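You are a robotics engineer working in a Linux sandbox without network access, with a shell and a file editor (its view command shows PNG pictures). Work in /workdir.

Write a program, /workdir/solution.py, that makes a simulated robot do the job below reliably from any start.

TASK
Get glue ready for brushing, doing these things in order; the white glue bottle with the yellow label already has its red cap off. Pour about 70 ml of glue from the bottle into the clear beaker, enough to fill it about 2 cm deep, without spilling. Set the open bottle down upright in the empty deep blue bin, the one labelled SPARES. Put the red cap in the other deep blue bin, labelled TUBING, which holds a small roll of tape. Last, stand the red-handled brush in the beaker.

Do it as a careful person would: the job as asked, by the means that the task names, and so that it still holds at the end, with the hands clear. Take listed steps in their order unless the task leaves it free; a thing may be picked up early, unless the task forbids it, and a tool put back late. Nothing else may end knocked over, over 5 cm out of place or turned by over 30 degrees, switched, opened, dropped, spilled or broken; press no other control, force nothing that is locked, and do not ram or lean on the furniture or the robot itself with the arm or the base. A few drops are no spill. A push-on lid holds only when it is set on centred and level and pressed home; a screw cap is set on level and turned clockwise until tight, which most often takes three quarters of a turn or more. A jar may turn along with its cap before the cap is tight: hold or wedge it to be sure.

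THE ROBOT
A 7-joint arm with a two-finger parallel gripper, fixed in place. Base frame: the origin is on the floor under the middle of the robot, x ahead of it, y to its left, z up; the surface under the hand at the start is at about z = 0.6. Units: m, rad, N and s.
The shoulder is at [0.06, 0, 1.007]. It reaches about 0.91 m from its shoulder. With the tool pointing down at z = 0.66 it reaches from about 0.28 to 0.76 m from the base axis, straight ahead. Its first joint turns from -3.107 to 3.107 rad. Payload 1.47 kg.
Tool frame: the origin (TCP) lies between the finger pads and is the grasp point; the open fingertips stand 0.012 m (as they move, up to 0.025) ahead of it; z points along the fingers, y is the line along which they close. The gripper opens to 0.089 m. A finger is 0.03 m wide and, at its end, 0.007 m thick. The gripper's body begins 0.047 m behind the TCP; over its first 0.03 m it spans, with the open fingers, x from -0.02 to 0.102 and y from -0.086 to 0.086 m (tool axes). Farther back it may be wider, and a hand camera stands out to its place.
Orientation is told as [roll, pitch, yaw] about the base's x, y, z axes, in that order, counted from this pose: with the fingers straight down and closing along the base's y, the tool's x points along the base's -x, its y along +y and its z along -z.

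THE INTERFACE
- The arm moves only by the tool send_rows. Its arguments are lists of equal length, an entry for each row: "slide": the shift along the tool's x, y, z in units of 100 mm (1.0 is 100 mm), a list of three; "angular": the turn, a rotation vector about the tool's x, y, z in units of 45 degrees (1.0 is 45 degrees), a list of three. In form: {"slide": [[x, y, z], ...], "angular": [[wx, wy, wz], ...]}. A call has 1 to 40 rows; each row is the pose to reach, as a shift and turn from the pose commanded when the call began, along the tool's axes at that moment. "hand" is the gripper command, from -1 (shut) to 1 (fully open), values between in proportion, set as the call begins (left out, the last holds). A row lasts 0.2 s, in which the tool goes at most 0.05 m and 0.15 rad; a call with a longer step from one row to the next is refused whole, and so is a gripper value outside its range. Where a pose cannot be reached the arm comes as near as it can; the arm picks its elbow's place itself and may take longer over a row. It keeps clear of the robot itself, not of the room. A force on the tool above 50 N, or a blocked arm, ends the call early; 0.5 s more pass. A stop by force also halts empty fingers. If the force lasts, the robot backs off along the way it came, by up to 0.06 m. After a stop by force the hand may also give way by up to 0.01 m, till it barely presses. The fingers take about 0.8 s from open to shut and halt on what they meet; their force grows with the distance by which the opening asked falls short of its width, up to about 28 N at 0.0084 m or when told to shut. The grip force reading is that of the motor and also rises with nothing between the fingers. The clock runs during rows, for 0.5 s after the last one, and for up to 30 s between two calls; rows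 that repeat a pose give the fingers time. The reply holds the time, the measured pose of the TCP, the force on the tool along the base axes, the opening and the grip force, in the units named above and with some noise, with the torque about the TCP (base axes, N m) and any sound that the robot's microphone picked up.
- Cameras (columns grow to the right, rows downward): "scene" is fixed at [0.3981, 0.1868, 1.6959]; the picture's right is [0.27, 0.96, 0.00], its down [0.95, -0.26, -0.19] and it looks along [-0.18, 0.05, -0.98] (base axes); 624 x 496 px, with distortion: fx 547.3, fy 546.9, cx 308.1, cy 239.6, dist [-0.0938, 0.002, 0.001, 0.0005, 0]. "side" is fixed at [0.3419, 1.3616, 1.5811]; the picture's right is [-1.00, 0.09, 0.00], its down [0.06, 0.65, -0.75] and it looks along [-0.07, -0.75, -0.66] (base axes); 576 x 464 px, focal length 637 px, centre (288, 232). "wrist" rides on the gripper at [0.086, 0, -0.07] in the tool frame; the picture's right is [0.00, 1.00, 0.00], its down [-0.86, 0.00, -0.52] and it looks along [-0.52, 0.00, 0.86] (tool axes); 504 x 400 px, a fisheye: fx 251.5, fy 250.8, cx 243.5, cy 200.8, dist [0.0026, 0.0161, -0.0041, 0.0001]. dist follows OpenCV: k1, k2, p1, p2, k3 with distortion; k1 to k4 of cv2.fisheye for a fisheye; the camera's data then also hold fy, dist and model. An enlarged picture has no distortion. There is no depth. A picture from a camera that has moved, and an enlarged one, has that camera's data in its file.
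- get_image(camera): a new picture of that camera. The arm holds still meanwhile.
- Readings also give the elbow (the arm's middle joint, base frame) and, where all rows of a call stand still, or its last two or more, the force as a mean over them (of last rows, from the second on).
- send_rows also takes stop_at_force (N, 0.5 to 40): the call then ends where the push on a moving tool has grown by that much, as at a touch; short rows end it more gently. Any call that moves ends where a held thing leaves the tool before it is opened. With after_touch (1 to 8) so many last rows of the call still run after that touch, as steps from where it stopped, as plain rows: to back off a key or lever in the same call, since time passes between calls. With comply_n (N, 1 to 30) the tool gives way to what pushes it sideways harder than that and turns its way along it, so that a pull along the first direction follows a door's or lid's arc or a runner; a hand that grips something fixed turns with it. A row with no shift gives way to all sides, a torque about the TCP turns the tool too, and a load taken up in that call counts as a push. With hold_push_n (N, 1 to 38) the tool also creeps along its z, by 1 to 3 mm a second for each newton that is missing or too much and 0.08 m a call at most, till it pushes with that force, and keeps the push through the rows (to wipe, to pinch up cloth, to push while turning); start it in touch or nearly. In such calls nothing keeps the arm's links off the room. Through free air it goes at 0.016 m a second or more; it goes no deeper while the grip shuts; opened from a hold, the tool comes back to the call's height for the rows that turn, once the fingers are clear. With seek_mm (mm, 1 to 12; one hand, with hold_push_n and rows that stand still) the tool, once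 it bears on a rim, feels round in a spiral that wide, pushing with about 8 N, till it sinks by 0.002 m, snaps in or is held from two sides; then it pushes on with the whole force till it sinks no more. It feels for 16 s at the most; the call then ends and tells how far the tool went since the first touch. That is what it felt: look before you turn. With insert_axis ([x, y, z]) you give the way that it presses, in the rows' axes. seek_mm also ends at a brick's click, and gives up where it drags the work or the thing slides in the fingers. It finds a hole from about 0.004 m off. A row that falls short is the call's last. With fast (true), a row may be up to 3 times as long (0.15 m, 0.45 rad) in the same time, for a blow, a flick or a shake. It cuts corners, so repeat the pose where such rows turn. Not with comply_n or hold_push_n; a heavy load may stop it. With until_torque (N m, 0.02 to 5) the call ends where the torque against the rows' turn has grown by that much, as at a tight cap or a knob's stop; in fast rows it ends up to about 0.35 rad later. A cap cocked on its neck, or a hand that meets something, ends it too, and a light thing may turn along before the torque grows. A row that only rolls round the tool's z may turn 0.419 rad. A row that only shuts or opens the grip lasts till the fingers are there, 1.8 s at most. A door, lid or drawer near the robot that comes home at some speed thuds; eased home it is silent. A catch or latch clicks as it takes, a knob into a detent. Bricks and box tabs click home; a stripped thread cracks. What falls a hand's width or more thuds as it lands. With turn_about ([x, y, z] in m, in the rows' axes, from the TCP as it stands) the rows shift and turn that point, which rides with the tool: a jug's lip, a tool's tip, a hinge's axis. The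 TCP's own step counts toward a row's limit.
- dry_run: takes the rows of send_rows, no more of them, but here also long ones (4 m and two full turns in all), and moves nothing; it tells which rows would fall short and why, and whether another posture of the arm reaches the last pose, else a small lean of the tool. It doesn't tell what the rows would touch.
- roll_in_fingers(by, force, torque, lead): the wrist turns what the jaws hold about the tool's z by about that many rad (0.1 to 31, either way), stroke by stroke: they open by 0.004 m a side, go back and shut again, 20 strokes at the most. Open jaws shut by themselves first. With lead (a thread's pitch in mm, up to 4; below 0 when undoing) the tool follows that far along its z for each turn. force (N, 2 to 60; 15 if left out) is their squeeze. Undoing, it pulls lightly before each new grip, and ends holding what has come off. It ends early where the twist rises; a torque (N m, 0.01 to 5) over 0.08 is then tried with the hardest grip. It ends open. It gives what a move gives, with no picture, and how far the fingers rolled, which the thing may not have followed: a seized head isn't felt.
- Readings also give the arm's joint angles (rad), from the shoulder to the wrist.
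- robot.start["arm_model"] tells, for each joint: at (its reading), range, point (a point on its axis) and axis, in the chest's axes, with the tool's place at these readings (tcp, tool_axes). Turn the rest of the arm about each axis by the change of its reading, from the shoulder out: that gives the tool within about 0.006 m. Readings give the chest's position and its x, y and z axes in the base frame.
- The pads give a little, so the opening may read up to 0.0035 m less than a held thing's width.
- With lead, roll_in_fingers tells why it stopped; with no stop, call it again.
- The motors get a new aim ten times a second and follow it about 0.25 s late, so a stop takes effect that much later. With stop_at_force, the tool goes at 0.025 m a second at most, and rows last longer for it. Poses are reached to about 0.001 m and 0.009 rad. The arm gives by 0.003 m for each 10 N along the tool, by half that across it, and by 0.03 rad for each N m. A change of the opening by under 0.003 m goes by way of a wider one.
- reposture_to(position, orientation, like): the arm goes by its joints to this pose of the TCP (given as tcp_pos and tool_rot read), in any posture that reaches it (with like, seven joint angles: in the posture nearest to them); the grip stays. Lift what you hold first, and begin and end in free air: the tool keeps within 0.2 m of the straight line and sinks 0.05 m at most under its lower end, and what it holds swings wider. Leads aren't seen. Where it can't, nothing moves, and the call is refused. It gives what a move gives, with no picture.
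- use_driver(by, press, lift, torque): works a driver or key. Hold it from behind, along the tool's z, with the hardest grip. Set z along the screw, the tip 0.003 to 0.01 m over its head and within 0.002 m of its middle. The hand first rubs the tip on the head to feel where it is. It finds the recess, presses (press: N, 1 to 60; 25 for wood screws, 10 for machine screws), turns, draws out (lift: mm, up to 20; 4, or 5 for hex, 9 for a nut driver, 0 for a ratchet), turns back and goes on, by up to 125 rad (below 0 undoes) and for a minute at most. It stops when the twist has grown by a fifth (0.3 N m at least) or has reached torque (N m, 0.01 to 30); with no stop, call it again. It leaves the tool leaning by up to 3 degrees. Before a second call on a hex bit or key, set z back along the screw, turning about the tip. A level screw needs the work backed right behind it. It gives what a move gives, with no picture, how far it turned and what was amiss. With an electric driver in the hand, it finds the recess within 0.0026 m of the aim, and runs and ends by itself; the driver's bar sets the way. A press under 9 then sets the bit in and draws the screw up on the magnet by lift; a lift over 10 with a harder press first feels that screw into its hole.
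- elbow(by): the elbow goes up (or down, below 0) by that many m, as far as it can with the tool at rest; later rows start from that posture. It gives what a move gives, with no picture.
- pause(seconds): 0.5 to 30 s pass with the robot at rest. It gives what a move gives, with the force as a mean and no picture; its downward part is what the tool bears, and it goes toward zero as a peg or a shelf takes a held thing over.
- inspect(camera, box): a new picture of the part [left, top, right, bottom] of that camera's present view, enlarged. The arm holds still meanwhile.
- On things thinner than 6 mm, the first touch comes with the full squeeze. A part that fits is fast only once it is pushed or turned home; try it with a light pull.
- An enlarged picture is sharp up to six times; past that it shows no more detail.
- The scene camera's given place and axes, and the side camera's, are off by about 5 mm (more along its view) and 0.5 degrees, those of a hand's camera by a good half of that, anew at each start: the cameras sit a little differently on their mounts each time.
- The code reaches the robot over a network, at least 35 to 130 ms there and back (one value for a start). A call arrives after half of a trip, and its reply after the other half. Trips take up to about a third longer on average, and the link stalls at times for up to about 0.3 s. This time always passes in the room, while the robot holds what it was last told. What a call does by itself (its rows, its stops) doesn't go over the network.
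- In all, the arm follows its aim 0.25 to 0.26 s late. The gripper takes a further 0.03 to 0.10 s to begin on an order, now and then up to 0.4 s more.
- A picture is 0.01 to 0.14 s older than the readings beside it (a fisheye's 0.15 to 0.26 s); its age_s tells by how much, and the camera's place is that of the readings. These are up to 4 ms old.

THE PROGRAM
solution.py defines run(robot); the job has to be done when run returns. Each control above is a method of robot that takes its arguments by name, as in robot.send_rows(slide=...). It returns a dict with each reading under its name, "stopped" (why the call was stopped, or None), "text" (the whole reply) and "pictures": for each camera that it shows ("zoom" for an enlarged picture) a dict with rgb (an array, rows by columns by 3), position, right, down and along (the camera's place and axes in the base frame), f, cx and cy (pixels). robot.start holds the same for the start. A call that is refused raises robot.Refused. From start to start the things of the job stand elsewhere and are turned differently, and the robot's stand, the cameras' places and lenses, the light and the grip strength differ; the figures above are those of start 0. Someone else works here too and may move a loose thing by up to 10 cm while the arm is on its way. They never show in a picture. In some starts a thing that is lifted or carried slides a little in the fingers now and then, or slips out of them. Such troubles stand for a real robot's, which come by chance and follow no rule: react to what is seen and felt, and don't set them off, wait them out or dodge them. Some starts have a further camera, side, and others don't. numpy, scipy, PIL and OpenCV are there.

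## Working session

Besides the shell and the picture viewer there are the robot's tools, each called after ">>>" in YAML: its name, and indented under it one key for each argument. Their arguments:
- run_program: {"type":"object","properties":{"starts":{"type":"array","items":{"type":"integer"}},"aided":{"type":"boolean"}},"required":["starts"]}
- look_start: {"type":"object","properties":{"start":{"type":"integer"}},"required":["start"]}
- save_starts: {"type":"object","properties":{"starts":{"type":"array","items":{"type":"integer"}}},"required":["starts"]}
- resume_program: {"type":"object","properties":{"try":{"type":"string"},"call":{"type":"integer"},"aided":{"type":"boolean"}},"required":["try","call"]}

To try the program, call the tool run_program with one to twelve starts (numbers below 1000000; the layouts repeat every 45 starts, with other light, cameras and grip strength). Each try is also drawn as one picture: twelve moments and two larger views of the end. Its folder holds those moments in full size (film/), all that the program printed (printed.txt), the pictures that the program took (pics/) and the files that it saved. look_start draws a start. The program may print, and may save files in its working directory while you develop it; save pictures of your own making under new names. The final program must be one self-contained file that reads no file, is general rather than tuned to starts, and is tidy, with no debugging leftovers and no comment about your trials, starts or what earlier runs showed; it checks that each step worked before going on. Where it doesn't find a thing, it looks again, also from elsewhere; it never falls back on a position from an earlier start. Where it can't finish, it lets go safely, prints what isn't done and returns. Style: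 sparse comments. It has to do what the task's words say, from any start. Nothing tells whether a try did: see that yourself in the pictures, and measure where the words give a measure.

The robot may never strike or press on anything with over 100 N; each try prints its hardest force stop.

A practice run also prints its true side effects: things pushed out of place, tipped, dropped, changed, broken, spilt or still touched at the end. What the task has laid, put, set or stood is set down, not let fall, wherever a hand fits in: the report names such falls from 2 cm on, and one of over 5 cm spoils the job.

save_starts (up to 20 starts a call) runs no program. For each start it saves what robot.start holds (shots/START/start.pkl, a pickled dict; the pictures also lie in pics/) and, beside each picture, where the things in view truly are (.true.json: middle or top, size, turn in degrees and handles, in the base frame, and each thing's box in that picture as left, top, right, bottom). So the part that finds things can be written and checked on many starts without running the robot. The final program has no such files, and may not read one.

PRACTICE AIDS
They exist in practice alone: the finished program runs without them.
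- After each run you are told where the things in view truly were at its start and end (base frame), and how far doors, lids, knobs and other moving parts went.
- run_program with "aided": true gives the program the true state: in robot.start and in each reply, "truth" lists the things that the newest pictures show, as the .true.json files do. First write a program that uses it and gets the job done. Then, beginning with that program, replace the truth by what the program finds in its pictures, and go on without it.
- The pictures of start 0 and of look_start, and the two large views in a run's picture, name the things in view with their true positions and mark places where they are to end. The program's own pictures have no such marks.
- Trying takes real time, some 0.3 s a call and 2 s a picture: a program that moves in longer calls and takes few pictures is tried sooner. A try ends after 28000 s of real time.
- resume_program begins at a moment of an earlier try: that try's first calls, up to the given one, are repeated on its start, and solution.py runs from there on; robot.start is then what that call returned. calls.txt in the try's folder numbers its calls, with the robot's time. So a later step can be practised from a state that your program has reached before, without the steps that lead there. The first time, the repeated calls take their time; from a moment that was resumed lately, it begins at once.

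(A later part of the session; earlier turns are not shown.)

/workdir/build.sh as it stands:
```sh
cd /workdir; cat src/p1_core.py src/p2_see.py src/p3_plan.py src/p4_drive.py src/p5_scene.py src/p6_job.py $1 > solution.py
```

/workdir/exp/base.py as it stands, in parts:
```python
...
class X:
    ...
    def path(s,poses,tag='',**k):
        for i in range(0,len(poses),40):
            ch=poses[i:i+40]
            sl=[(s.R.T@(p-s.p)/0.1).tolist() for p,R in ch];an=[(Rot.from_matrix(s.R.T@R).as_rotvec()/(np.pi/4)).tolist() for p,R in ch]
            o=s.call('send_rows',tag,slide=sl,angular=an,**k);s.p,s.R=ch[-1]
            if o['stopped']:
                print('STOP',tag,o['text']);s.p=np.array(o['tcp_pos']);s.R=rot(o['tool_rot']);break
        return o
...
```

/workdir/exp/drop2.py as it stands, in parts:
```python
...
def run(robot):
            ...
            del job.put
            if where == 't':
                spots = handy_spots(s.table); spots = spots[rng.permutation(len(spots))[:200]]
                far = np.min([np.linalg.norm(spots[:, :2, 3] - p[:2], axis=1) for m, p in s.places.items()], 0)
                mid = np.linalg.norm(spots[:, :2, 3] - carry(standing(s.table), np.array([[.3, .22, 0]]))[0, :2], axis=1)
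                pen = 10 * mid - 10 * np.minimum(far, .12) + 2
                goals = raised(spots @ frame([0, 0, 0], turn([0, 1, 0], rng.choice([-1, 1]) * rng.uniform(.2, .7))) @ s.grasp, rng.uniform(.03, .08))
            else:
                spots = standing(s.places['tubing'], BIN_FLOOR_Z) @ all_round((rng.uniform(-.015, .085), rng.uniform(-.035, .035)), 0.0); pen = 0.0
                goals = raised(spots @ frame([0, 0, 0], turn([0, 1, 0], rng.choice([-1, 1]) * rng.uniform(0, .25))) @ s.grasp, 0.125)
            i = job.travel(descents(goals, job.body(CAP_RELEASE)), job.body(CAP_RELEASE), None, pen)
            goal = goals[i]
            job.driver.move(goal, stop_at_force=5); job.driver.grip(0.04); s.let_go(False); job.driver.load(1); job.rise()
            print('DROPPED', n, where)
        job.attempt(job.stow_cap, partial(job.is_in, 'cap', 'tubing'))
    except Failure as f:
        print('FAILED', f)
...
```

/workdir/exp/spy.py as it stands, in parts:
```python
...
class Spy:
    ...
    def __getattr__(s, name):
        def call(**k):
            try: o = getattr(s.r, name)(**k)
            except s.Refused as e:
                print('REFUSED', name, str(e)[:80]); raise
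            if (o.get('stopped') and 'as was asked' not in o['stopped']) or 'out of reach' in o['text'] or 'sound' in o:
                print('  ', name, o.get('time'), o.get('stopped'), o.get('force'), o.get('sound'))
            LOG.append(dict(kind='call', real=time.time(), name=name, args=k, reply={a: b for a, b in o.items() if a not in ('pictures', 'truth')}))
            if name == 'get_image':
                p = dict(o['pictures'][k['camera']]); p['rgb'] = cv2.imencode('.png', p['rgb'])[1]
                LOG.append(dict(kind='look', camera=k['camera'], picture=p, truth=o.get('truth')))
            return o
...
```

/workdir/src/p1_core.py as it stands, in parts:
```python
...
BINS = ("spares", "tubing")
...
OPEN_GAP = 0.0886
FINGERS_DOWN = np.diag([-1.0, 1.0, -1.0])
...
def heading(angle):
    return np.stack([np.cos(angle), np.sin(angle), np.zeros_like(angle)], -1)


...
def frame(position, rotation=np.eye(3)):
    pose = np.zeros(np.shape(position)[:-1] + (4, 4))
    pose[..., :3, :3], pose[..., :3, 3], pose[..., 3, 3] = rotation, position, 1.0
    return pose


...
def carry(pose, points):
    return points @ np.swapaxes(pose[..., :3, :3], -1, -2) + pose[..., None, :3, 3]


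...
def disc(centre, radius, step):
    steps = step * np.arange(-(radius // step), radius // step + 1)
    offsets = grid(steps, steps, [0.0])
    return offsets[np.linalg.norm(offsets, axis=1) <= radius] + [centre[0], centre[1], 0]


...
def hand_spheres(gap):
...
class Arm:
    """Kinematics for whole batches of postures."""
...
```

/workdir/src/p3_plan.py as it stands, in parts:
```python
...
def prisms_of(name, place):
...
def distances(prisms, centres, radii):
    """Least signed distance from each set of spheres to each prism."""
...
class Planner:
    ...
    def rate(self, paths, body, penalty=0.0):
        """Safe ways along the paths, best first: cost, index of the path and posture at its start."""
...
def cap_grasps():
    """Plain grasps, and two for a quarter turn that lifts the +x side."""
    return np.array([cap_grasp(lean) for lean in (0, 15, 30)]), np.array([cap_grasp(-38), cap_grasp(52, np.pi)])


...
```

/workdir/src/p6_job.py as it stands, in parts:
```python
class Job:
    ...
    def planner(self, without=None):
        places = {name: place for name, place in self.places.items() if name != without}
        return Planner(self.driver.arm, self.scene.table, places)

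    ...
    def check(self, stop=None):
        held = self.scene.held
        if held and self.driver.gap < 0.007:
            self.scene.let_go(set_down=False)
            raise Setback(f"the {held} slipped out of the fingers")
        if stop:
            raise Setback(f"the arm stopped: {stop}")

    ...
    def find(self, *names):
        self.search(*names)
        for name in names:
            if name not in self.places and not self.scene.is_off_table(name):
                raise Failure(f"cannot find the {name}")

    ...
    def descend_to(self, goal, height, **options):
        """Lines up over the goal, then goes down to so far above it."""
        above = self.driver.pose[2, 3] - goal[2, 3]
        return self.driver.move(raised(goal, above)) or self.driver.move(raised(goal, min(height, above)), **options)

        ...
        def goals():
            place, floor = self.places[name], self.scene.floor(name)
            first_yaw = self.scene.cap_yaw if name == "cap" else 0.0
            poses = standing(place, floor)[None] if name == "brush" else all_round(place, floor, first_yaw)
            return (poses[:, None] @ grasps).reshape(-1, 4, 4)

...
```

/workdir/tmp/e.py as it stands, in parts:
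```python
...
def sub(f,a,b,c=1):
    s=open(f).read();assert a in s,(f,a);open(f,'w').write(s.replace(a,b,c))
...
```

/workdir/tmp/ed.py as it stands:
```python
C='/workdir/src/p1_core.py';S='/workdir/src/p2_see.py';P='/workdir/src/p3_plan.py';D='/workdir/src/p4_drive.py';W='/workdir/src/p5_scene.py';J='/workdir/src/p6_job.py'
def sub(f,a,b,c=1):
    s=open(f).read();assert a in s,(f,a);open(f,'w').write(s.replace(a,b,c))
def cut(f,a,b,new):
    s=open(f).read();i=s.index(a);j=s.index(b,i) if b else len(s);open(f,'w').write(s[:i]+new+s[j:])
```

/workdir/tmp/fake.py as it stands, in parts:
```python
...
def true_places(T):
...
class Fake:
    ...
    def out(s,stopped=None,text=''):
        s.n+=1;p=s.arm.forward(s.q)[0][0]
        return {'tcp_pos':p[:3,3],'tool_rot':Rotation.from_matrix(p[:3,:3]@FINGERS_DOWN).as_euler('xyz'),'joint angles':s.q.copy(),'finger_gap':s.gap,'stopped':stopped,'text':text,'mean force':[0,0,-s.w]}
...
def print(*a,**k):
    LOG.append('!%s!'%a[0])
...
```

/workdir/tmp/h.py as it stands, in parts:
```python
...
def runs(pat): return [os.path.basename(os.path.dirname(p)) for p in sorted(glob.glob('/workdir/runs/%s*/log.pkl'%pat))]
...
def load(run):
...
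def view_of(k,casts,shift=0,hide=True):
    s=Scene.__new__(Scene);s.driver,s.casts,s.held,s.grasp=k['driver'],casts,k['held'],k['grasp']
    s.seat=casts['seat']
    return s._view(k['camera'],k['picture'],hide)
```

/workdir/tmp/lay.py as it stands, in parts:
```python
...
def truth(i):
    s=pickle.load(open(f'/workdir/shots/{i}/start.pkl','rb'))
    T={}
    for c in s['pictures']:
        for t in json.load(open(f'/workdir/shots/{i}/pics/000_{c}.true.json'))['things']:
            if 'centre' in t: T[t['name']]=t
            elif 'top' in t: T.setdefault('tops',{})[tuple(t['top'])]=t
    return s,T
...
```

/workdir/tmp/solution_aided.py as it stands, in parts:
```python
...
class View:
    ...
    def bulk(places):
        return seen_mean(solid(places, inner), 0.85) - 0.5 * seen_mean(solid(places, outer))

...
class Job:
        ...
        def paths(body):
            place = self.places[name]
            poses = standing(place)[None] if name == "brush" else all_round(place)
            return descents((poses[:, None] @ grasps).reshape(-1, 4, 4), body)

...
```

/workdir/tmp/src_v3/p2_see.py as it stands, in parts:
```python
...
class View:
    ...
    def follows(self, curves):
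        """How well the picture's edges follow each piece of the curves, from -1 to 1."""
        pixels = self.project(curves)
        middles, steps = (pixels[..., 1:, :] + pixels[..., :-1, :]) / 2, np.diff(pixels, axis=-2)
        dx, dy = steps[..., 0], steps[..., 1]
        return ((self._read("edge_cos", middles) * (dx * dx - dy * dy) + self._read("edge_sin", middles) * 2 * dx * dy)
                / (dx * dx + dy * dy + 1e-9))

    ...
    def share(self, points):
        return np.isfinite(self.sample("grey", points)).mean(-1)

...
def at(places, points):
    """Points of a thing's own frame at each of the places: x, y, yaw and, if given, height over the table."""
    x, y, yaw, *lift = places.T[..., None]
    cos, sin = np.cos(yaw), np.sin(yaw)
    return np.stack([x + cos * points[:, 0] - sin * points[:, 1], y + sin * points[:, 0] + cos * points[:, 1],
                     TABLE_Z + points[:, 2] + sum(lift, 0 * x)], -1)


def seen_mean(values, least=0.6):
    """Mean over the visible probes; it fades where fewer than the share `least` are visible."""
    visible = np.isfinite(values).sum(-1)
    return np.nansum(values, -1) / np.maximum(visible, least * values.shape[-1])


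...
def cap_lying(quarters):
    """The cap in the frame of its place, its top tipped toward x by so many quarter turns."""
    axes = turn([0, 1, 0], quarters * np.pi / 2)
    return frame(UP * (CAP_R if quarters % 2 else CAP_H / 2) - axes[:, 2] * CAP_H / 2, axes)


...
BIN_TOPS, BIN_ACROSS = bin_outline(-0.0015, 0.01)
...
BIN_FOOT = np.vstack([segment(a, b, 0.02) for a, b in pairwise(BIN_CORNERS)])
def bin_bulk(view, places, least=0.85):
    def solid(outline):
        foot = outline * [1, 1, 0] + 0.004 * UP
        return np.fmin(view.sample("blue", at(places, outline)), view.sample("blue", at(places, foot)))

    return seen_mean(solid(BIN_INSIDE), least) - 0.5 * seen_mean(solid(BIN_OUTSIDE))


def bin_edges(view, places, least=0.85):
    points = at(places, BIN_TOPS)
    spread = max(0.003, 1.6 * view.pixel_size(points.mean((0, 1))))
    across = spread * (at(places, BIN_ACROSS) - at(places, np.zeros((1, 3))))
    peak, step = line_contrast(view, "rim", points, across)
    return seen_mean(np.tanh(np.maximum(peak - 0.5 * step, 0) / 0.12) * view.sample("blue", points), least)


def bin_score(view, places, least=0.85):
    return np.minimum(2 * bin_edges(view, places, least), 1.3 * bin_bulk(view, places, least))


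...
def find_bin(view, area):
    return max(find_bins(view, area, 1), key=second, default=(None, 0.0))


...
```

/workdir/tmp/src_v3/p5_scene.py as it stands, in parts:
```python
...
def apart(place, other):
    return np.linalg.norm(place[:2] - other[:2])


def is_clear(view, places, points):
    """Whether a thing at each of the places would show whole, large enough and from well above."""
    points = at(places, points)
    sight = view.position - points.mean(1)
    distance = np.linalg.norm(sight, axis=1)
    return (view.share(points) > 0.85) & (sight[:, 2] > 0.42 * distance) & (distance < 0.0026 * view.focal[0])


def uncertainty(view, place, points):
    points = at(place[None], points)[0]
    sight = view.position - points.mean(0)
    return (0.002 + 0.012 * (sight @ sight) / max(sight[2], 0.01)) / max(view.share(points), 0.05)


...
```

>>> run_program:
  starts: [12,30,5,21,43,9]
  aided: true

```text
start 12: the program ran to its end; ended at 386 s after 273 calls; force stops 0; side effects: shelf bin is still touched; glue bottle/cap was dropped, not set down; picture: runs/032_start12/film.png
truly, at the start (base frame, m): glue bottle middle [0.343, -0.085, 0.666], turned -52.0 degrees; lab beaker middle [0.318, 0.127, 0.647], turned 103.0 degrees; shelf bin top [0.507, 0.364, 0.604], turned 180.0 degrees; glue bottle cap middle [0.3, 0.044, 0.608], turned 180.0 degrees; shelf bin top [0.337, 0.364, 0.604], turned 180.0 degrees; glue brush middle [0.786, -0.091, 0.606], turned 54.0 degrees; tubing bin middle [0.337, 0.364, 0.662], turned 180.0 degrees; maroon dust sheet middle [0.247, 0.551, 0.67]; insulating tape middle [0.337, 0.424, 0.613], turned 180.0 degrees; spares bin middle [0.507, 0.364, 0.662], turned 180.0 degrees
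truly, at the end (base frame, m): glue bottle middle [0.343, -0.085, 0.666], turned -52.0 degrees; lab beaker middle [0.318, 0.127, 0.647], turned 103.0 degrees; shelf bin top [0.504, 0.363, 0.604], turned 179.0 degrees; glue bottle cap middle [0.366, 0.371, 0.612], turned 55.0 degrees; shelf bin top [0.337, 0.364, 0.604], turned 180.0 degrees; glue brush middle [0.786, -0.091, 0.606], turned 54.0 degrees; tubing bin middle [0.337, 0.364, 0.662], turned 180.0 degrees; insulating tape middle [0.337, 0.424, 0.613], turned 180.0 degrees; spares bin middle [0.504, 0.363, 0.662], turned 179.0 degrees; maroon dust sheet middle [0.247, 0.551, 0.67]; blue parts bin middle [0.736, 0.369, 0.637], turned -169.0 degrees; spanner middle [0.738, 0.354, 0.608], turned -92.0 degrees
n row 17: the force on the tool changed by as much as was asked; the commanded pose now lies on the row's line, as far along as the tool got.
Trying again: the arm stopped: stopped in row 17: the force on the tool changed by as much as was asked; the commanded pose now lies on the row's line, as far along as the tool got.
Trying again: the arm stopped: stopped in row 16: the force on the tool changed by as much as was asked; the commanded pose now lies on the row's line, as far along as the tool got.
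Trying again: the arm stopped: stopped in row 16: the force on the tool changed by as much as was asked; the commanded pose now lies on the row's line, as far along as the tool got.
Trying again: the arm stopped: stopped in row 17: the force on the tool changed by as much as was asked; the commanded pose now lies on the row's line, as far along as the tool got.
Trying again: the arm stopped: stopped in row 17: the force on the tool changed by as much as was asked; the commanded pose now lies on the row's line, as far along as the tool got.
Trying again: the arm stopped: stopped in row 17: the force on the tool changed by as much as was asked; the commanded pose now lies on the row's line, as far along as the tool got.
Trying again: the arm stopped: stopped in row 16: the force on the tool changed by as much as was asked; the commanded pose now lies on the row's line, as far along as the tool got.
Trying again: the arm stopped: stopped in row 17: the force on the tool changed by as much as was asked; the commanded pose now lies on the row's line, as far along as the tool got.
Trying again: the arm stopped: stopped in row 16: the force on the tool changed by as much as was asked; the commanded pose now lies on the row's line, as far along as the tool got.
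Trying again: the arm stopped: stopped in row 17: the force on the tool changed by as much as was asked; the commanded pose now lies on the row's line, as far along as the tool got.
Trying again: the arm stopped: stopped in row 17: the force on the tool changed by as much as was asked; the commanded pose now lies on the row's line, as far along as the tool got.
Trying again: the arm stopped: stopped in row 17: the force on the tool changed by as much as was asked; the commanded pose now lies on the row's line, as far along as the tool got.
FAILED the arm stopped: stopped in row 17: the force on the tool changed by as much as was asked; the commanded pose now lies on the row's line, as far along as the tool got

start 30: the program ran to its end; ended at 104 s after 92 calls; force stops 0; side effects: glue bottle/cap tipped; glue bottle/cap was dropped, not set down; picture: runs/032_start30/film.png
truly, at the start (base frame, m): glue bottle middle [0.291, 0.303, 0.666], turned 160.0 degrees; lab beaker middle [0.661, 0.384, 0.647], turned 17.0 degrees; shelf bin top [0.224, 0.564, 0.604], turned -135.0 degrees; glue bottle cap middle [0.304, 0.191, 0.608], turned -135.0 degrees; shelf bin top [0.104, 0.443, 0.604], turned -135.0 degrees; glue brush middle [0.5, 0.524, 0.606], turned -36.0 degrees
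truly, at the end (base frame, m): glue bottle middle [0.291, 0.303, 0.666], turned 160.0 degrees; lab beaker middle [0.661, 0.384, 0.647], turned 17.0 degrees; shelf bin top [0.224, 0.564, 0.604], turned -135.0 degrees; glue bottle cap middle [0.007, 0.483, 0.619], turned 52.0 degrees; shelf bin top [0.104, 0.443, 0.604], turned -135.0 degrees; glue brush middle [0.5, 0.524, 0.606], turned -36.0 degrees; spares bin middle [0.224, 0.564, 0.662], turned -135.0 degrees; tubing bin middle [0.104, 0.443, 0.662], turned -135.0 degrees; insulating tape middle [0.061, 0.486, 0.613], turned -135.0 degrees; maroon dust sheet middle [-0.109, 0.529, 0.67]; blue parts bin middle [0.382, 0.729, 0.637], turned -124.0 degrees; spanner middle [0.395, 0.72, 0.608], turned -47.0 degrees
DROPPED 0 b
  ex 23 True 1 141 ([0.007, 0.483, 0.619], 90)
  noway [100.  41.] q 1
Trying again: there is no safe way to the cap.
Trying again: there is no safe way to the cap.
Trying again: there is no safe way to the cap.
Trying again: there is no safe way to the cap.
FAILED there is no safe way to the cap

start 5: the program ran to its end; ended at 141 s after 130 calls; force stops 0; side effects: glue bottle/cap was dropped, not set down; picture: runs/032_start5/film.png
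truly, at the start (base frame, m): glue bottle middle [0.264, 0.357, 0.666], turned 5.0 degrees; lab beaker middle [0.473, 0.443, 0.647], turned 129.0 degrees; shelf bin top [0.277, 0.617, 0.604], turned 28.0 degrees; glue bottle cap middle [0.293, 0.273, 0.608], turned -135.0 degrees; shelf bin top [0.093, 0.525, 0.604], turned -135.0 degrees; glue brush middle [0.581, 0.516, 0.606], turned -21.0 degrees; tubing bin middle [0.093, 0.525, 0.662], turned -135.0 degrees; insulating tape middle [0.05, 0.568, 0.613], turned -135.0 degrees; maroon dust sheet middle [-0.145, 0.635, 0.67]; spares bin middle [0.277, 0.617, 0.662], turned 28.0 degrees
truly, at the end (base frame, m): glue bottle middle [0.264, 0.357, 0.666], turned 5.0 degrees; lab beaker middle [0.473, 0.443, 0.647], turned 129.0 degrees; shelf bin top [0.277, 0.617, 0.604], turned 28.0 degrees; glue bottle cap middle [0.067, 0.565, 0.631], turned -116.0 degrees; shelf bin top [0.093, 0.525, 0.604], turned -135.0 degrees; glue brush middle [0.581, 0.516, 0.606], turned -21.0 degrees; spares bin middle [0.277, 0.617, 0.662], turned 28.0 degrees; tubing bin middle [0.093, 0.525, 0.662], turned -135.0 degrees; insulating tape middle [0.05, 0.568, 0.613], turned -135.0 degrees; blue parts bin middle [0.371, 0.811, 0.637], turned -124.0 degrees; spanner middle [0.384, 0.802, 0.608], turned -47.0 degrees
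DROPPED 0 b
  ex 29 True 0 0 ([0.139, 0.538, 0.612], 0)
DROPPED 1 b
  ex 36 True 0 0 ([0.067, 0.565, 0.631], 0)
  noway [46. -0.] q 0
Trying again: there is no safe way to the cap.
Trying again: there is no safe way to the cap.
Trying again: there is no safe way to the cap.
Trying again: there is no safe way to the cap.
FAILED there is no safe way to the cap

start 21: the program ran to its end; ended at 356 s after 250 calls; force stops 0; side effects: glue bottle/cap tipped; glue bottle/cap is still touched; picture: runs/032_start21/film.png
truly, at the start (base frame, m): glue bottle middle [0.412, 0.197, 0.666], turned 66.0 degrees; lab beaker middle [0.478, 0.303, 0.647], turned -178.0 degrees; shelf bin top [0.245, 0.484, 0.604], turned 38.0 degrees; glue bottle cap middle [0.322, 0.102, 0.608], turned -135.0 degrees; shelf bin top [0.122, 0.354, 0.604], turned -135.0 degrees; glue brush middle [0.607, 0.429, 0.606], turned 58.0 degrees
truly, at the end (base frame, m): glue bottle middle [0.412, 0.197, 0.666], turned 66.0 degrees; lab beaker middle [0.478, 0.303, 0.647], turned -178.0 degrees; shelf bin top [0.245, 0.484, 0.604], turned 38.0 degrees; glue bottle cap middle [0.058, 0.074, 0.154], turned -46.0 degrees; shelf bin top [0.122, 0.354, 0.604], turned -135.0 degrees; glue brush middle [0.607, 0.429, 0.606], turned 58.0 degrees; spares bin middle [0.245, 0.484, 0.662], turned 38.0 degrees; blue parts bin middle [0.401, 0.64, 0.637], turned -124.0 degrees; tubing bin middle [0.122, 0.354, 0.662], turned -135.0 degrees; spanner middle [0.413, 0.631, 0.608], turned -47.0 degrees; insulating tape middle [0.08, 0.397, 0.613], turned -135.0 degrees
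DROPPED 0 b
  ex 13 True 2 0 ([0.102, 0.31, 0.612], 180)
  tight [-19.  47.] q 2 lean 20 roll -0.00 gap 0.029 F 1.3
   send_rows 311.5 stopped in row 14: the held thing left the tool; the commanded pose is now the measured one [0.0, 0.6, -0.2] None
Trying again: the cap slipped out of the fingers.
FAILED cannot find the cap

start 43: the program ran to its end; ended at 65 s after 59 calls; force stops 0; side effects: glue bottle/cap tipped; glue bottle/cap was dropped, not set down; picture: runs/032_start43/film.png
truly, at the start (base frame, m): glue bottle middle [0.286, -0.45, 0.666], turned 103.0 degrees; lab beaker middle [0.446, -0.3, 0.647], turned -122.0 degrees; shelf bin top [0.584, -0.133, 0.604], turned 135.0 degrees; glue bottle cap middle [0.211, -0.213, 0.608], turned 135.0 degrees; shelf bin top [0.464, -0.013, 0.604], turned 135.0 degrees; glue brush middle [0.478, -0.496, 0.606], turned -9.0 degrees; spares bin middle [0.584, -0.133, 0.662], turned 135.0 degrees
truly, at the end (base frame, m): glue bottle middle [0.286, -0.45, 0.666], turned 103.0 degrees; lab beaker middle [0.446, -0.3, 0.647], turned -122.0 degrees; shelf bin top [0.584, -0.133, 0.604], turned 135.0 degrees; glue bottle cap middle [0.505, 0.031, 0.612], turned 165.0 degrees; shelf bin top [0.464, -0.013, 0.604], turned 135.0 degrees; glue brush middle [0.478, -0.496, 0.606], turned -9.0 degrees; tubing bin middle [0.464, -0.013, 0.662], turned 135.0 degrees; insulating tape middle [0.506, 0.03, 0.613], turned 135.0 degrees; maroon dust sheet middle [0.529, 0.18, 0.67]; spares bin middle [0.584, -0.133, 0.662], turned 135.0 degrees
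DROPPED 0 b
  ex 15 True 2 0 ([0.505, 0.031, 0.612], 180)
  noway [57. -2.] q 2
Trying again: there is no safe way to the cap.
Trying again: there is no safe way to the cap.
Trying again: there is no safe way to the cap.
Trying again: there is no safe way to the cap.
FAILED there is no safe way to the cap

start 9: the program ran to its end; ended at 79 s after 72 calls; force stops 0; side effects: glue bottle/cap tipped; glue bottle/cap was dropped, not set down; picture: runs/032_start9/film.png
truly, at the start (base frame, m): glue bottle middle [0.23, 0.256, 0.666], turned 39.0 degrees; lab beaker middle [0.345, 0.371, 0.647], turned 16.0 degrees; shelf bin top [0.194, 0.573, 0.604], turned -132.0 degrees; glue bottle cap middle [0.265, 0.166, 0.608], turned -135.0 degrees; shelf bin top [0.065, 0.419, 0.604], turned -135.0 degrees; glue brush middle [0.553, 0.539, 0.606], turned -54.0 degrees; tubing bin middle [0.065, 0.419, 0.662], turned -135.0 degrees; insulating tape middle [0.023, 0.461, 0.613], turned -135.0 degrees; spares bin middle [0.194, 0.573, 0.662], turned -132.0 degrees
truly, at the end (base frame, m): glue bottle middle [0.23, 0.256, 0.666], turned 39.0 degrees; lab beaker middle [0.345, 0.371, 0.647], turned 16.0 degrees; shelf bin top [0.194, 0.573, 0.604], turned -132.0 degrees; glue bottle cap middle [0.039, 0.51, 0.612], turned -77.0 degrees; shelf bin top [0.065, 0.419, 0.604], turned -135.0 degrees; glue brush middle [0.553, 0.539, 0.606], turned -54.0 degrees; tubing bin middle [0.065, 0.419, 0.662], turned -135.0 degrees; insulating tape middle [0.023, 0.461, 0.613], turned -135.0 degrees; spares bin middle [0.194, 0.573, 0.662], turned -132.0 degrees; maroon dust sheet middle [-0.18, 0.599, 0.67]; blue parts bin middle [0.344, 0.704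, 0.637], turned -124.0 degrees; spanner middle [0.356, 0.695, 0.608], turned -47.0 degrees
REFUSED reposture_to it found no way there; nothing moved
DROPPED 0 b
  ex 15 True 2 0 ([0.039, 0.51, 0.612], 180)
  noway [ 80. -45.] q 2
Trying again: there is no safe way to the cap.
Trying again: there is no safe way to the cap.
Trying again: there is no safe way to the cap.
Trying again: there is no safe way to the cap.
FAILED there is no safe way to the cap
```

```bash
cd /workdir && head -c 900 runs/032_start12/printed.txt | cut -c1-150; cat > tmp/t58.py <<'EOF'
exec(open('tmp/h.py').read())
np.set_printoptions(precision=3)
L=pickle.load(open('runs/032_start12/log.pkl','rb'));S=[l for l in L if l['kind']=='start'][0];arm=Arm(S['start']);n=0;c=0
for l in L:
    if l['kind']=='look': k=l;n+=1
    elif l['kind']=='call' and l['reply'].get('stopped') and not k['held']:
        r=l['reply'];c+=1
        if c>3: continue
        pose=frame(r['tcp_pos'],Rotation.from_euler('xyz',r['tool_rot']).as_matrix()@FINGERS_DOWN);F=np.array(r['force']);M=np.array(r['wrist_torque'])
        R=pose[:3,:3];print('look',n-1,'tcp',pose[:3,3],'axes z',R[:,2],'x',R[:,0],'F',F,'M',M,'line pt tool',R.T@np.cross(F,M)/(F@F),'dir',R.T@F/np.linalg.norm(F),'q',np.array(r['joint angles']))
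        P={a:b for a,b in k['places'].items() if a!='cap'};print({a:b for a,b in k['places'].items() if a in('cap','tubing','spares','tape')})
        body=hand_spheres(.038)
        for nm in 'tubing','spares','tape':
            d=distances(prisms_of(nm,P[nm]),carry(pose,body[:,:3])[:,None],body[:,3:]).min(1);print('  ',nm,round(d.min(),4),body[d.argmin()])
print(n,c,L[-1]['reply']['tcp_pos'] if 'reply' in L[-1] else 0,[l.get('name') for l in L[-6:]])
L=pickle.load(open('runs/032_start21/log.pkl','rb'));n=0
for l in L:
    if l['kind']=='look':
        t=[t for t in l['truth'] or [] if t['name']=='glue bottle cap']
        if n>12 and l['held'] and l['names']==[] or 'zoom' in l and l['pose'][2,3]>.75: print(n,l['held'],l['gap'],t and (t[0]['centre'],t[0]['tilt']),'lean %.0f'%np.degrees(np.arcsin(l['pose'][2,0])))
        n+=1
    elif l['kind']=='call' and 'left the tool' in (l['reply'].get('stopped') or ''): print('LEFT after',n-1,l['reply']['tcp_pos'],l['reply']['finger_gap'])
EOF
python3 tmp/t58.py
```

```text
DROPPED 0 b
  ex 17 True 0 0 ([0.366, 0.371, 0.612], 0)
Trying again: the arm stopped: stopped in row 17: the force on the tool changed by as much as was asked; the commanded pose now lies on the row's line
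Trying again: the arm stopped: stopped in row 16: the force on the tool changed by as much as was asked; the commanded pose now lies on the row's line
Trying again: the arm stopped: stopped in row 17: the force on the tool changed by as much as was asked; the commanded pose now lies on the row's line
Trying again: the arm stopped: stopped in row 17: the force on the tool changed by as much as was asked; the commanded pose now lies on the row's line
Trying again: the arm stopped: stopped in row 17: the force on the tool changed by as much as was asked; the command
look 22 tcp [0.373 0.371 0.638] axes z [ 0.175 -0.062 -0.983] x [ 0.922 -0.339  0.186] F [-0.6  0.4  1.6] M [-0.08 -0.05  0.02] line pt tool [ 0.043  0.025 -0.012] dir [-0.223 -0.098 -0.97 ] q [ 1.016  0.733 -0.127  2.14  -0.412  0.236  1.676]
{'tubing': array([0.336, 0.363, 1.574]), 'tape': array([0.337, 0.422, 0.   ]), 'spares': array([0.484, 0.365, 1.568]), 'cap': array([0.364, 0.372, 0.   ])}
   tubing 0.0067 [ 0.02  -0.05  -0.047  0.   ]
   spares 0.009 [ 0.02  -0.05  -0.047  0.   ]
   tape 0.0094 [-0.015 -0.029  0.014  0.   ]
look 26 tcp [0.371 0.37  0.639] axes z [ 0.175 -0.063 -0.983] x [ 0.921 -0.343  0.186] F [-0.2 -1.   1.9] M [-0.02 -0.09  0.  ] line pt tool [ 0.037 -0.005  0.007] dir [ 0.237  0.465 -0.853] q [ 1.031  0.728 -0.138  2.15  -0.387  0.229  1.663]
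{'tubing': array([0.336, 0.363, 1.574]), 'tape': array([0.337, 0.422, 0.   ]), 'spares': array([0.484, 0.365, 1.568]), 'cap': array([0.364, 0.372, 0.   ])}
   tubing 0.0082 [ 0.02  -0.05  -0.047  0.   ]
   spares 0.0104 [ 0.02  -0.05  -0.047  0.   ]
   tape 0.0086 [-0.015 -0.029  0.014  0.   ]
look 30 tcp [0.372 0.371 0.639] axes z [ 0.172 -0.06  -0.983] x [ 0.923 -0.338  0.182] F [-1.2  1.   2.1] M [-0.08 -0.08  0.02] line pt tool [ 0.037  0.01  -0.019] dir [-0.406 -0.204 -0.891] q [ 1.016  0.73  -0.126  2.145 -0.408  0.234  1.67 ]
{'tubing': array([0.336, 0.363, 1.574]), 'tape': array([0.337, 0.422, 0.   ]), 'spares': array([0.484, 0.365, 1.568]), 'cap': array([0.364, 0.373, 0.   ])}
   tubing 0.0081 [ 0.02  -0.05  -0.047  0.   ]
   spares 0.0104 [ 0.02  -0.05  -0.047  0.   ]
   tape 0.0078 [-0.015 -0.029  0.014  0.   ]
83 16 [0.3715, 0.3725, 0.6375] ['send_rows', 'send_rows', 'get_image', None, 'send_rows', 'send_rows']
13 None 0.0398 ([0.102, 0.31, 0.612], 180) lean 20
15 None 0.0398 ([0.102, 0.31, 0.612], 180) lean -0
20 cap 0.0287 ([0.105, 0.307, 0.612], 180) lean 20
23 None 0.0356 ([0.426, 0.471, 0.608], 180) lean 20
24 None 0.0444 ([0.426, 0.471, 0.608], 180) lean 52
27 cap 0.0289 ([0.424, 0.469, 0.608], 180) lean 52
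30 None 0.0365 [] lean 52
31 None 0.0446 [] lean 52
34 cap 0.0286 ([0.262, 0.243, 0.608], 180) lean 52
37 None 0.036 ([0.26, 0.247, 0.608], 180) lean 52
38 None 0.0443 ([0.26, 0.247, 0.608], 180) lean 52
41 cap 0.0282 ([0.26, 0.247, 0.608], 180) lean 52
44 None 0.0355 [] lean 52
45 None 0.0442 [] lean 52
48 cap 0.0289 ([0.26, 0.245, 0.608], 180) lean 52
51 None 0.0361 ([0.26, 0.246, 0.608], 180) lean 52
52 None 0.0442 ([0.26, 0.246, 0.608], 180) lean 52
55 cap 0.0289 ([0.261, 0.247, 0.608], 180) lean 52
LEFT after 57 [0.2649, 0.2331, 0.7424] 0.0
```

```bash
cd /workdir && cat > tmp/t59.py <<'EOF'
exec(open('tmp/h.py').read())
np.set_printoptions(precision=3)
S,K,casts,_=load('032_start12');last=None
for n,k in enumerate(K):
    p=k['places'].get('spares')
    if p is not None and (last is None or not np.allclose(p,last)):
        v=view_of(k,casts);t=np.array([[.507,.364,np.pi/2],p])
        print(n,k['camera'],v.position,p,k['sightings']['spares'],round(k['errors']['spares'],4),'score true/est',bin_score(v,t),'edges',bin_edges(v,t),'bulk',bin_bulk(v,t),'foot',seen_mean(v.follows(at(t,BIN_FOOT))),'share',v.share(at(t,BIN_TOPS)));last=p
        if n>24: break
S,K,casts,_=load('032_start21')
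for n in 27,34,41:
    g=K[n]['grasp'];print(n,g[:3,3],g[:3,2]);bulk=hand_spheres(OPEN_GAP)[hand_spheres(OPEN_GAP)[:,2]<-0.04]
    for q in 0,1,-1,2:
        P=cap_lying(q)@g;print('   ',q,'lean %.0f'%np.degrees(np.arcsin(P[2,0])),'bulk %.4f'%(carry(P,bulk[:,:3])[:,2]-bulk[:,3]).min(),'tip %.4f'%carry(P,hand_spheres(.028)[:,:3])[:,2].min())
g=cap_grasps()[1]
for P in g: print(P[:3,3],(carry(P,bulk[:,:3])[:,2]-bulk[:,3]).min())
EOF
python3 tmp/t59.py
```

```text
2 wrist [0.183 0.342 1.08 ] [0.506 0.364 1.58 ] 1 0.0098 score true/est [1.051 1.051] edges [0.582 0.768] bulk [0.808 0.808] foot [0.406 0.383] share [1. 1.]
4 wrist [0.387 0.32  1.007] [0.506 0.365 1.576] 2 0.0062 score true/est [1.131 1.148] edges [0.719 0.881] bulk [0.87  0.883] foot [0.704 0.675] share [1. 1.]
6 wrist [0.633 0.16  0.987] [0.484 0.365 1.568] 1 0.0093 score true/est [0.807 0.886] edges [0.624 0.499] bulk [0.621 0.682] foot [0.539 0.361] share [0.908 0.868]
27 [ 0.017 -0.    -0.014] [-0.788 -0.002  0.615]
    0 lean -52 bulk -0.2106 tip -0.1706
    1 lean 38 bulk -0.2437 tip -0.2037
    -1 lean -38 bulk 0.0217 tip 0.0020
    2 lean 52 bulk 0.0332 tip 0.0027
34 [ 0.014  0.    -0.013] [-0.788  0.004  0.615]
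    0 lean -52 bulk -0.2097 tip -0.1697
    1 lean 38 bulk -0.2406 tip -0.2006
    -1 lean -38 bulk 0.0186 tip -0.0012
    2 lean 52 bulk 0.0323 tip 0.0017
41 [ 0.015  0.    -0.013] [-0.788  0.007  0.615]
    0 lean -52 bulk -0.2098 tip -0.1698
    1 lean 38 bulk -0.2418 tip -0.2018
    -1 lean -38 bulk 0.0198 tip 0.0000
    2 lean 52 bulk 0.0323 tip 0.0018
[ 0.009 -0.     0.03 ] 0.0211924403651592
[ 0.015 -0.     0.029] 0.03208245421471509
```

```bash
cd /workdir && cat > tmp/t60.py <<'EOF'
import sys;args=sys.argv[1:];sys.path.insert(0,'tmp')
from lay import truth
exec(open('tmp/h.py').read())
exec('def true_places'+open('tmp/fake.py').read().split('def true_places')[1].split('WIDTHS')[0])
R=[r for r in runs('0') if int(r[:3])>=11 and r[:3]!='030'][int(args[0])::2];out=[]
for run in R:
    try: S,K,casts,_=load(run)
    except Exception as e: continue
    PL=true_places(truth(int(run.split('start')[1])%45)[1])
    for n,k in enumerate(K):
        if k['camera']!='wrist' or n<2: continue
        v=None
        for name in BINS:
            t=PL[name];pos=np.array(k['picture']['position']);d=pos-[*t[:2],.72]
            if d[2]<.4*np.linalg.norm(d): continue
            v=v or view_of(k,casts)
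            if not is_clear(v,t[None],BIN_TOPS)[0]: continue
            if any(o[0]==run and o[2]==name and np.linalg.norm(o[8]-pos)<.01 for o in out): continue
            p,sc=find_bin(v,lambda step:disc(t,.014,.007))
            if p is None: continue
            out.append((run,n,name,sc,apart(p,t),np.cos(p[2]-t[2]),uncertainty(v,t,BIN_TOPS),v.share(at(t[None],BIN_TOPS))[0],pos))
pickle.dump(out,open(f'tmp/b{args[0]}.pkl','wb'))
EOF
(OMP_NUM_THREADS=1 timeout 570 python3 tmp/t60.py 0 & OMP_NUM_THREADS=1 timeout 570 python3 tmp/t60.py 1; wait); python3 - <<'EOF'
import pickle,numpy as np
o=sum([pickle.load(open(f'/workdir/tmp/b{k}.pkl','rb')) for k in '01'],[]);A=np.array([x[3:8] for x in o]);print(len(o),len({x[0] for x in o}))
for lo,hi in (0,.8),(.8,.9),(.9,.95),(.95,1.0),(1.0,2):
    m=(A[:,0]>lo)&(A[:,0]<=hi)
    if m.any(): print(lo,hi,m.sum(),'err mm 50/95/max',(np.percentile(A[m,1],[50,95,100])*1e3).round(1),'>8mm',(A[m,1]>.008).sum(),'flipped',(A[m,2]<0).sum())
for x in [x for x in o if x[3]>.8 and (x[4]>.008 or x[5]<0)][:25]: print(x[:3],np.round(x[3:8],3))
EOF
```

```text
446 47
0 0.8 12 err mm 50/95/max [ 5.1 21.4 22.8] >8mm 5 flipped 2
0.8 0.9 44 err mm 50/95/max [ 2.5 19.9 23.1] >8mm 4 flipped 1
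0.9 0.95 37 err mm 50/95/max [2.5 7.8 9.6] >8mm 2 flipped 1
0.95 1.0 32 err mm 50/95/max [ 2.6  6.3 21.4] >8mm 1 flipped 1
1.0 2 321 err mm 50/95/max [ 2.1  5.5 10.2] >8mm 3 flipped 0
('011_start15', 6, 'spares') [0.977 0.021 1.    0.006 1.   ]
('011_start17', 6, 'spares') [0.825 0.022 1.    0.007 0.987]
('021_start39', 2, 'spares') [ 0.801  0.023 -1.     0.013  0.882]
('025_start13', 18, 'spares') [1.248 0.008 1.    0.006 1.   ]
('025_start13', 70, 'tubing') [ 0.938  0.004 -1.     0.007  0.947]
('026_start27', 54, 'spares') [0.843 0.01  1.    0.011 1.   ]
('019_start22', 4, 'spares') [1.053 0.01  1.    0.008 0.908]
('019_start33', 24, 'spares') [ 0.981  0.003 -1.     0.007  0.895]
('021_start40', 12, 'tubing') [0.949 0.01  1.    0.008 0.934]
('021_start43', 58, 'tubing') [0.908 0.009 1.    0.011 0.855]
('026_start36', 27, 'tubing') [1.185 0.01  1.    0.007 1.   ]
('032_start12', 6, 'spares') [0.887 0.022 1.    0.009 0.908]
```

```bash
cd /workdir && cat tmp/ed.py > tmp/e.py && cat >> tmp/e.py <<'EOF'
sub(S, '''        found.append((place, float(bin_score(view, place[None])[0])))
''', '''        # A neighbour's wall is easily taken for the bin's own.
        abreast = np.outer(np.arange(-0.03, 0.031, 0.002), heading(place[2] + np.pi / 2))
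        place = find(fit, place + abreast, (0.001, 0.001, 0.012), 2)[0]
        found.append((place, float(bin_score(view, place[None])[0])))
''')
sub(J, '6 + np.minimum(ahead, behind)', '10 + np.minimum(ahead, behind)')
sub(J, '''        self.false_alarms = Counter()
''', '''        self.false_alarms, self.blocked = Counter(), []
''')
sub(J, '''        ways = planner.rate(paths, body, penalty)
        for _ in range(4):
''', '''        for pose in self.blocked:
            alike = (np.abs(paths[:, -1] - pose) < [0.2, 0.2, 0.2, 0.015]).all((1, 2))
            penalty = np.where(alike, np.inf, penalty)
        ways = planner.rate(paths, body, penalty)
        for _ in range(4):
''')
sub(J, '''            self.check(self.descend_to(goals()[index], height, step=0.004, stop_at_force=6))
''', '''            stop = self.descend_to(goals()[index], height, step=0.004, stop_at_force=6)
            if stop:
                self.blocked.append(goals()[index])
            self.check(stop)
''')
EOF
python3 tmp/e.py; (OMP_NUM_THREADS=1 timeout 570 python3 tmp/t60.py 0 & OMP_NUM_THREADS=1 timeout 570 python3 tmp/t60.py 1; wait); cat > tmp/t61.py <<'EOF'
import pickle,numpy as np
o=sum([pickle.load(open(f'/workdir/tmp/b{k}.pkl','rb')) for k in '01'],[]);A=np.array([x[3:8] for x in o]);print(len(o),len({x[0] for x in o}))
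for lo,hi in (0,.8),(.8,.9),(.9,.95),(.95,1.0),(1.0,2):
    m=(A[:,0]>lo)&(A[:,0]<=hi)
    if m.any(): print(lo,hi,m.sum(),'err mm 50/95/max',(np.percentile(A[m,1],[50,95,100])*1e3).round(1),'>8mm',(A[m,1]>.008).sum(),'flipped',(A[m,2]<0).sum())
for x in [x for x in o if x[3]>.8 and (x[4]>.008 or x[5]<0)][:25]: print(x[:3],np.round(x[3:8],3))
EOF
python3 tmp/t61.py
```

```text
446 47
0 0.8 11 err mm 50/95/max [ 6.  27.7 35.1] >8mm 5 flipped 2
0.8 0.9 46 err mm 50/95/max [ 2.4  7.1 23.1] >8mm 2 flipped 1
0.9 0.95 37 err mm 50/95/max [2.6 7.8 9.6] >8mm 2 flipped 1
0.95 1.0 31 err mm 50/95/max [2.5 4.1 6.1] >8mm 0 flipped 1
1.0 2 321 err mm 50/95/max [ 2.1  5.6 10.2] >8mm 3 flipped 0
('021_start39', 2, 'spares') [ 0.801  0.023 -1.     0.013  0.882]
('025_start13', 18, 'spares') [1.248 0.008 1.    0.006 1.   ]
('025_start13', 70, 'tubing') [ 0.94   0.004 -1.     0.007  0.947]
('026_start27', 54, 'spares') [0.843 0.01  1.    0.011 1.   ]
('019_start22', 4, 'spares') [1.053 0.01  1.    0.008 0.908]
('019_start33', 24, 'spares') [ 0.983  0.003 -1.     0.007  0.895]
('021_start40', 12, 'tubing') [0.948 0.01  1.    0.008 0.934]
('021_start43', 58, 'tubing') [0.908 0.009 1.    0.011 0.855]
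('026_start36', 27, 'tubing') [1.185 0.01  1.    0.007 1.   ]
```

```bash
cd /workdir && sed -i 's/rng.uniform(-.015, .085)/rng.uniform(-.07, .005)/' exp/drop2.py && sed -i "s/print('  ', name, o.get('time'), o.get('stopped'), o.get('force'), o.get('sound'))/print('  ', name, o.get('time'), (o.get('stopped') or '')[15:45], o.get('force'), o.get('sound'))/" exp/spy.py && bash build.sh "exp/spy.py exp/drop2.py" && OMP_NUM_THREADS=1 python3 tmp/fake.py '[21]'
```

```text
21 None(184,58,0.77) bott(32,122,0.38) bottle L25 T5 [285 -35   0   0] beak(8,39,0.46) !Poured 80 ml by weight.! [2] T5 spar(15,87,0.68) cap(69,32,0.26) cap L15 tubi(9,63,0.21) brus(38,124,0.68) brush L-0 tabl(46,94,0.29) brus(63,98,0.33) brush L16 beak(130,99,0.35) !All four steps are done.! n113 t13
```

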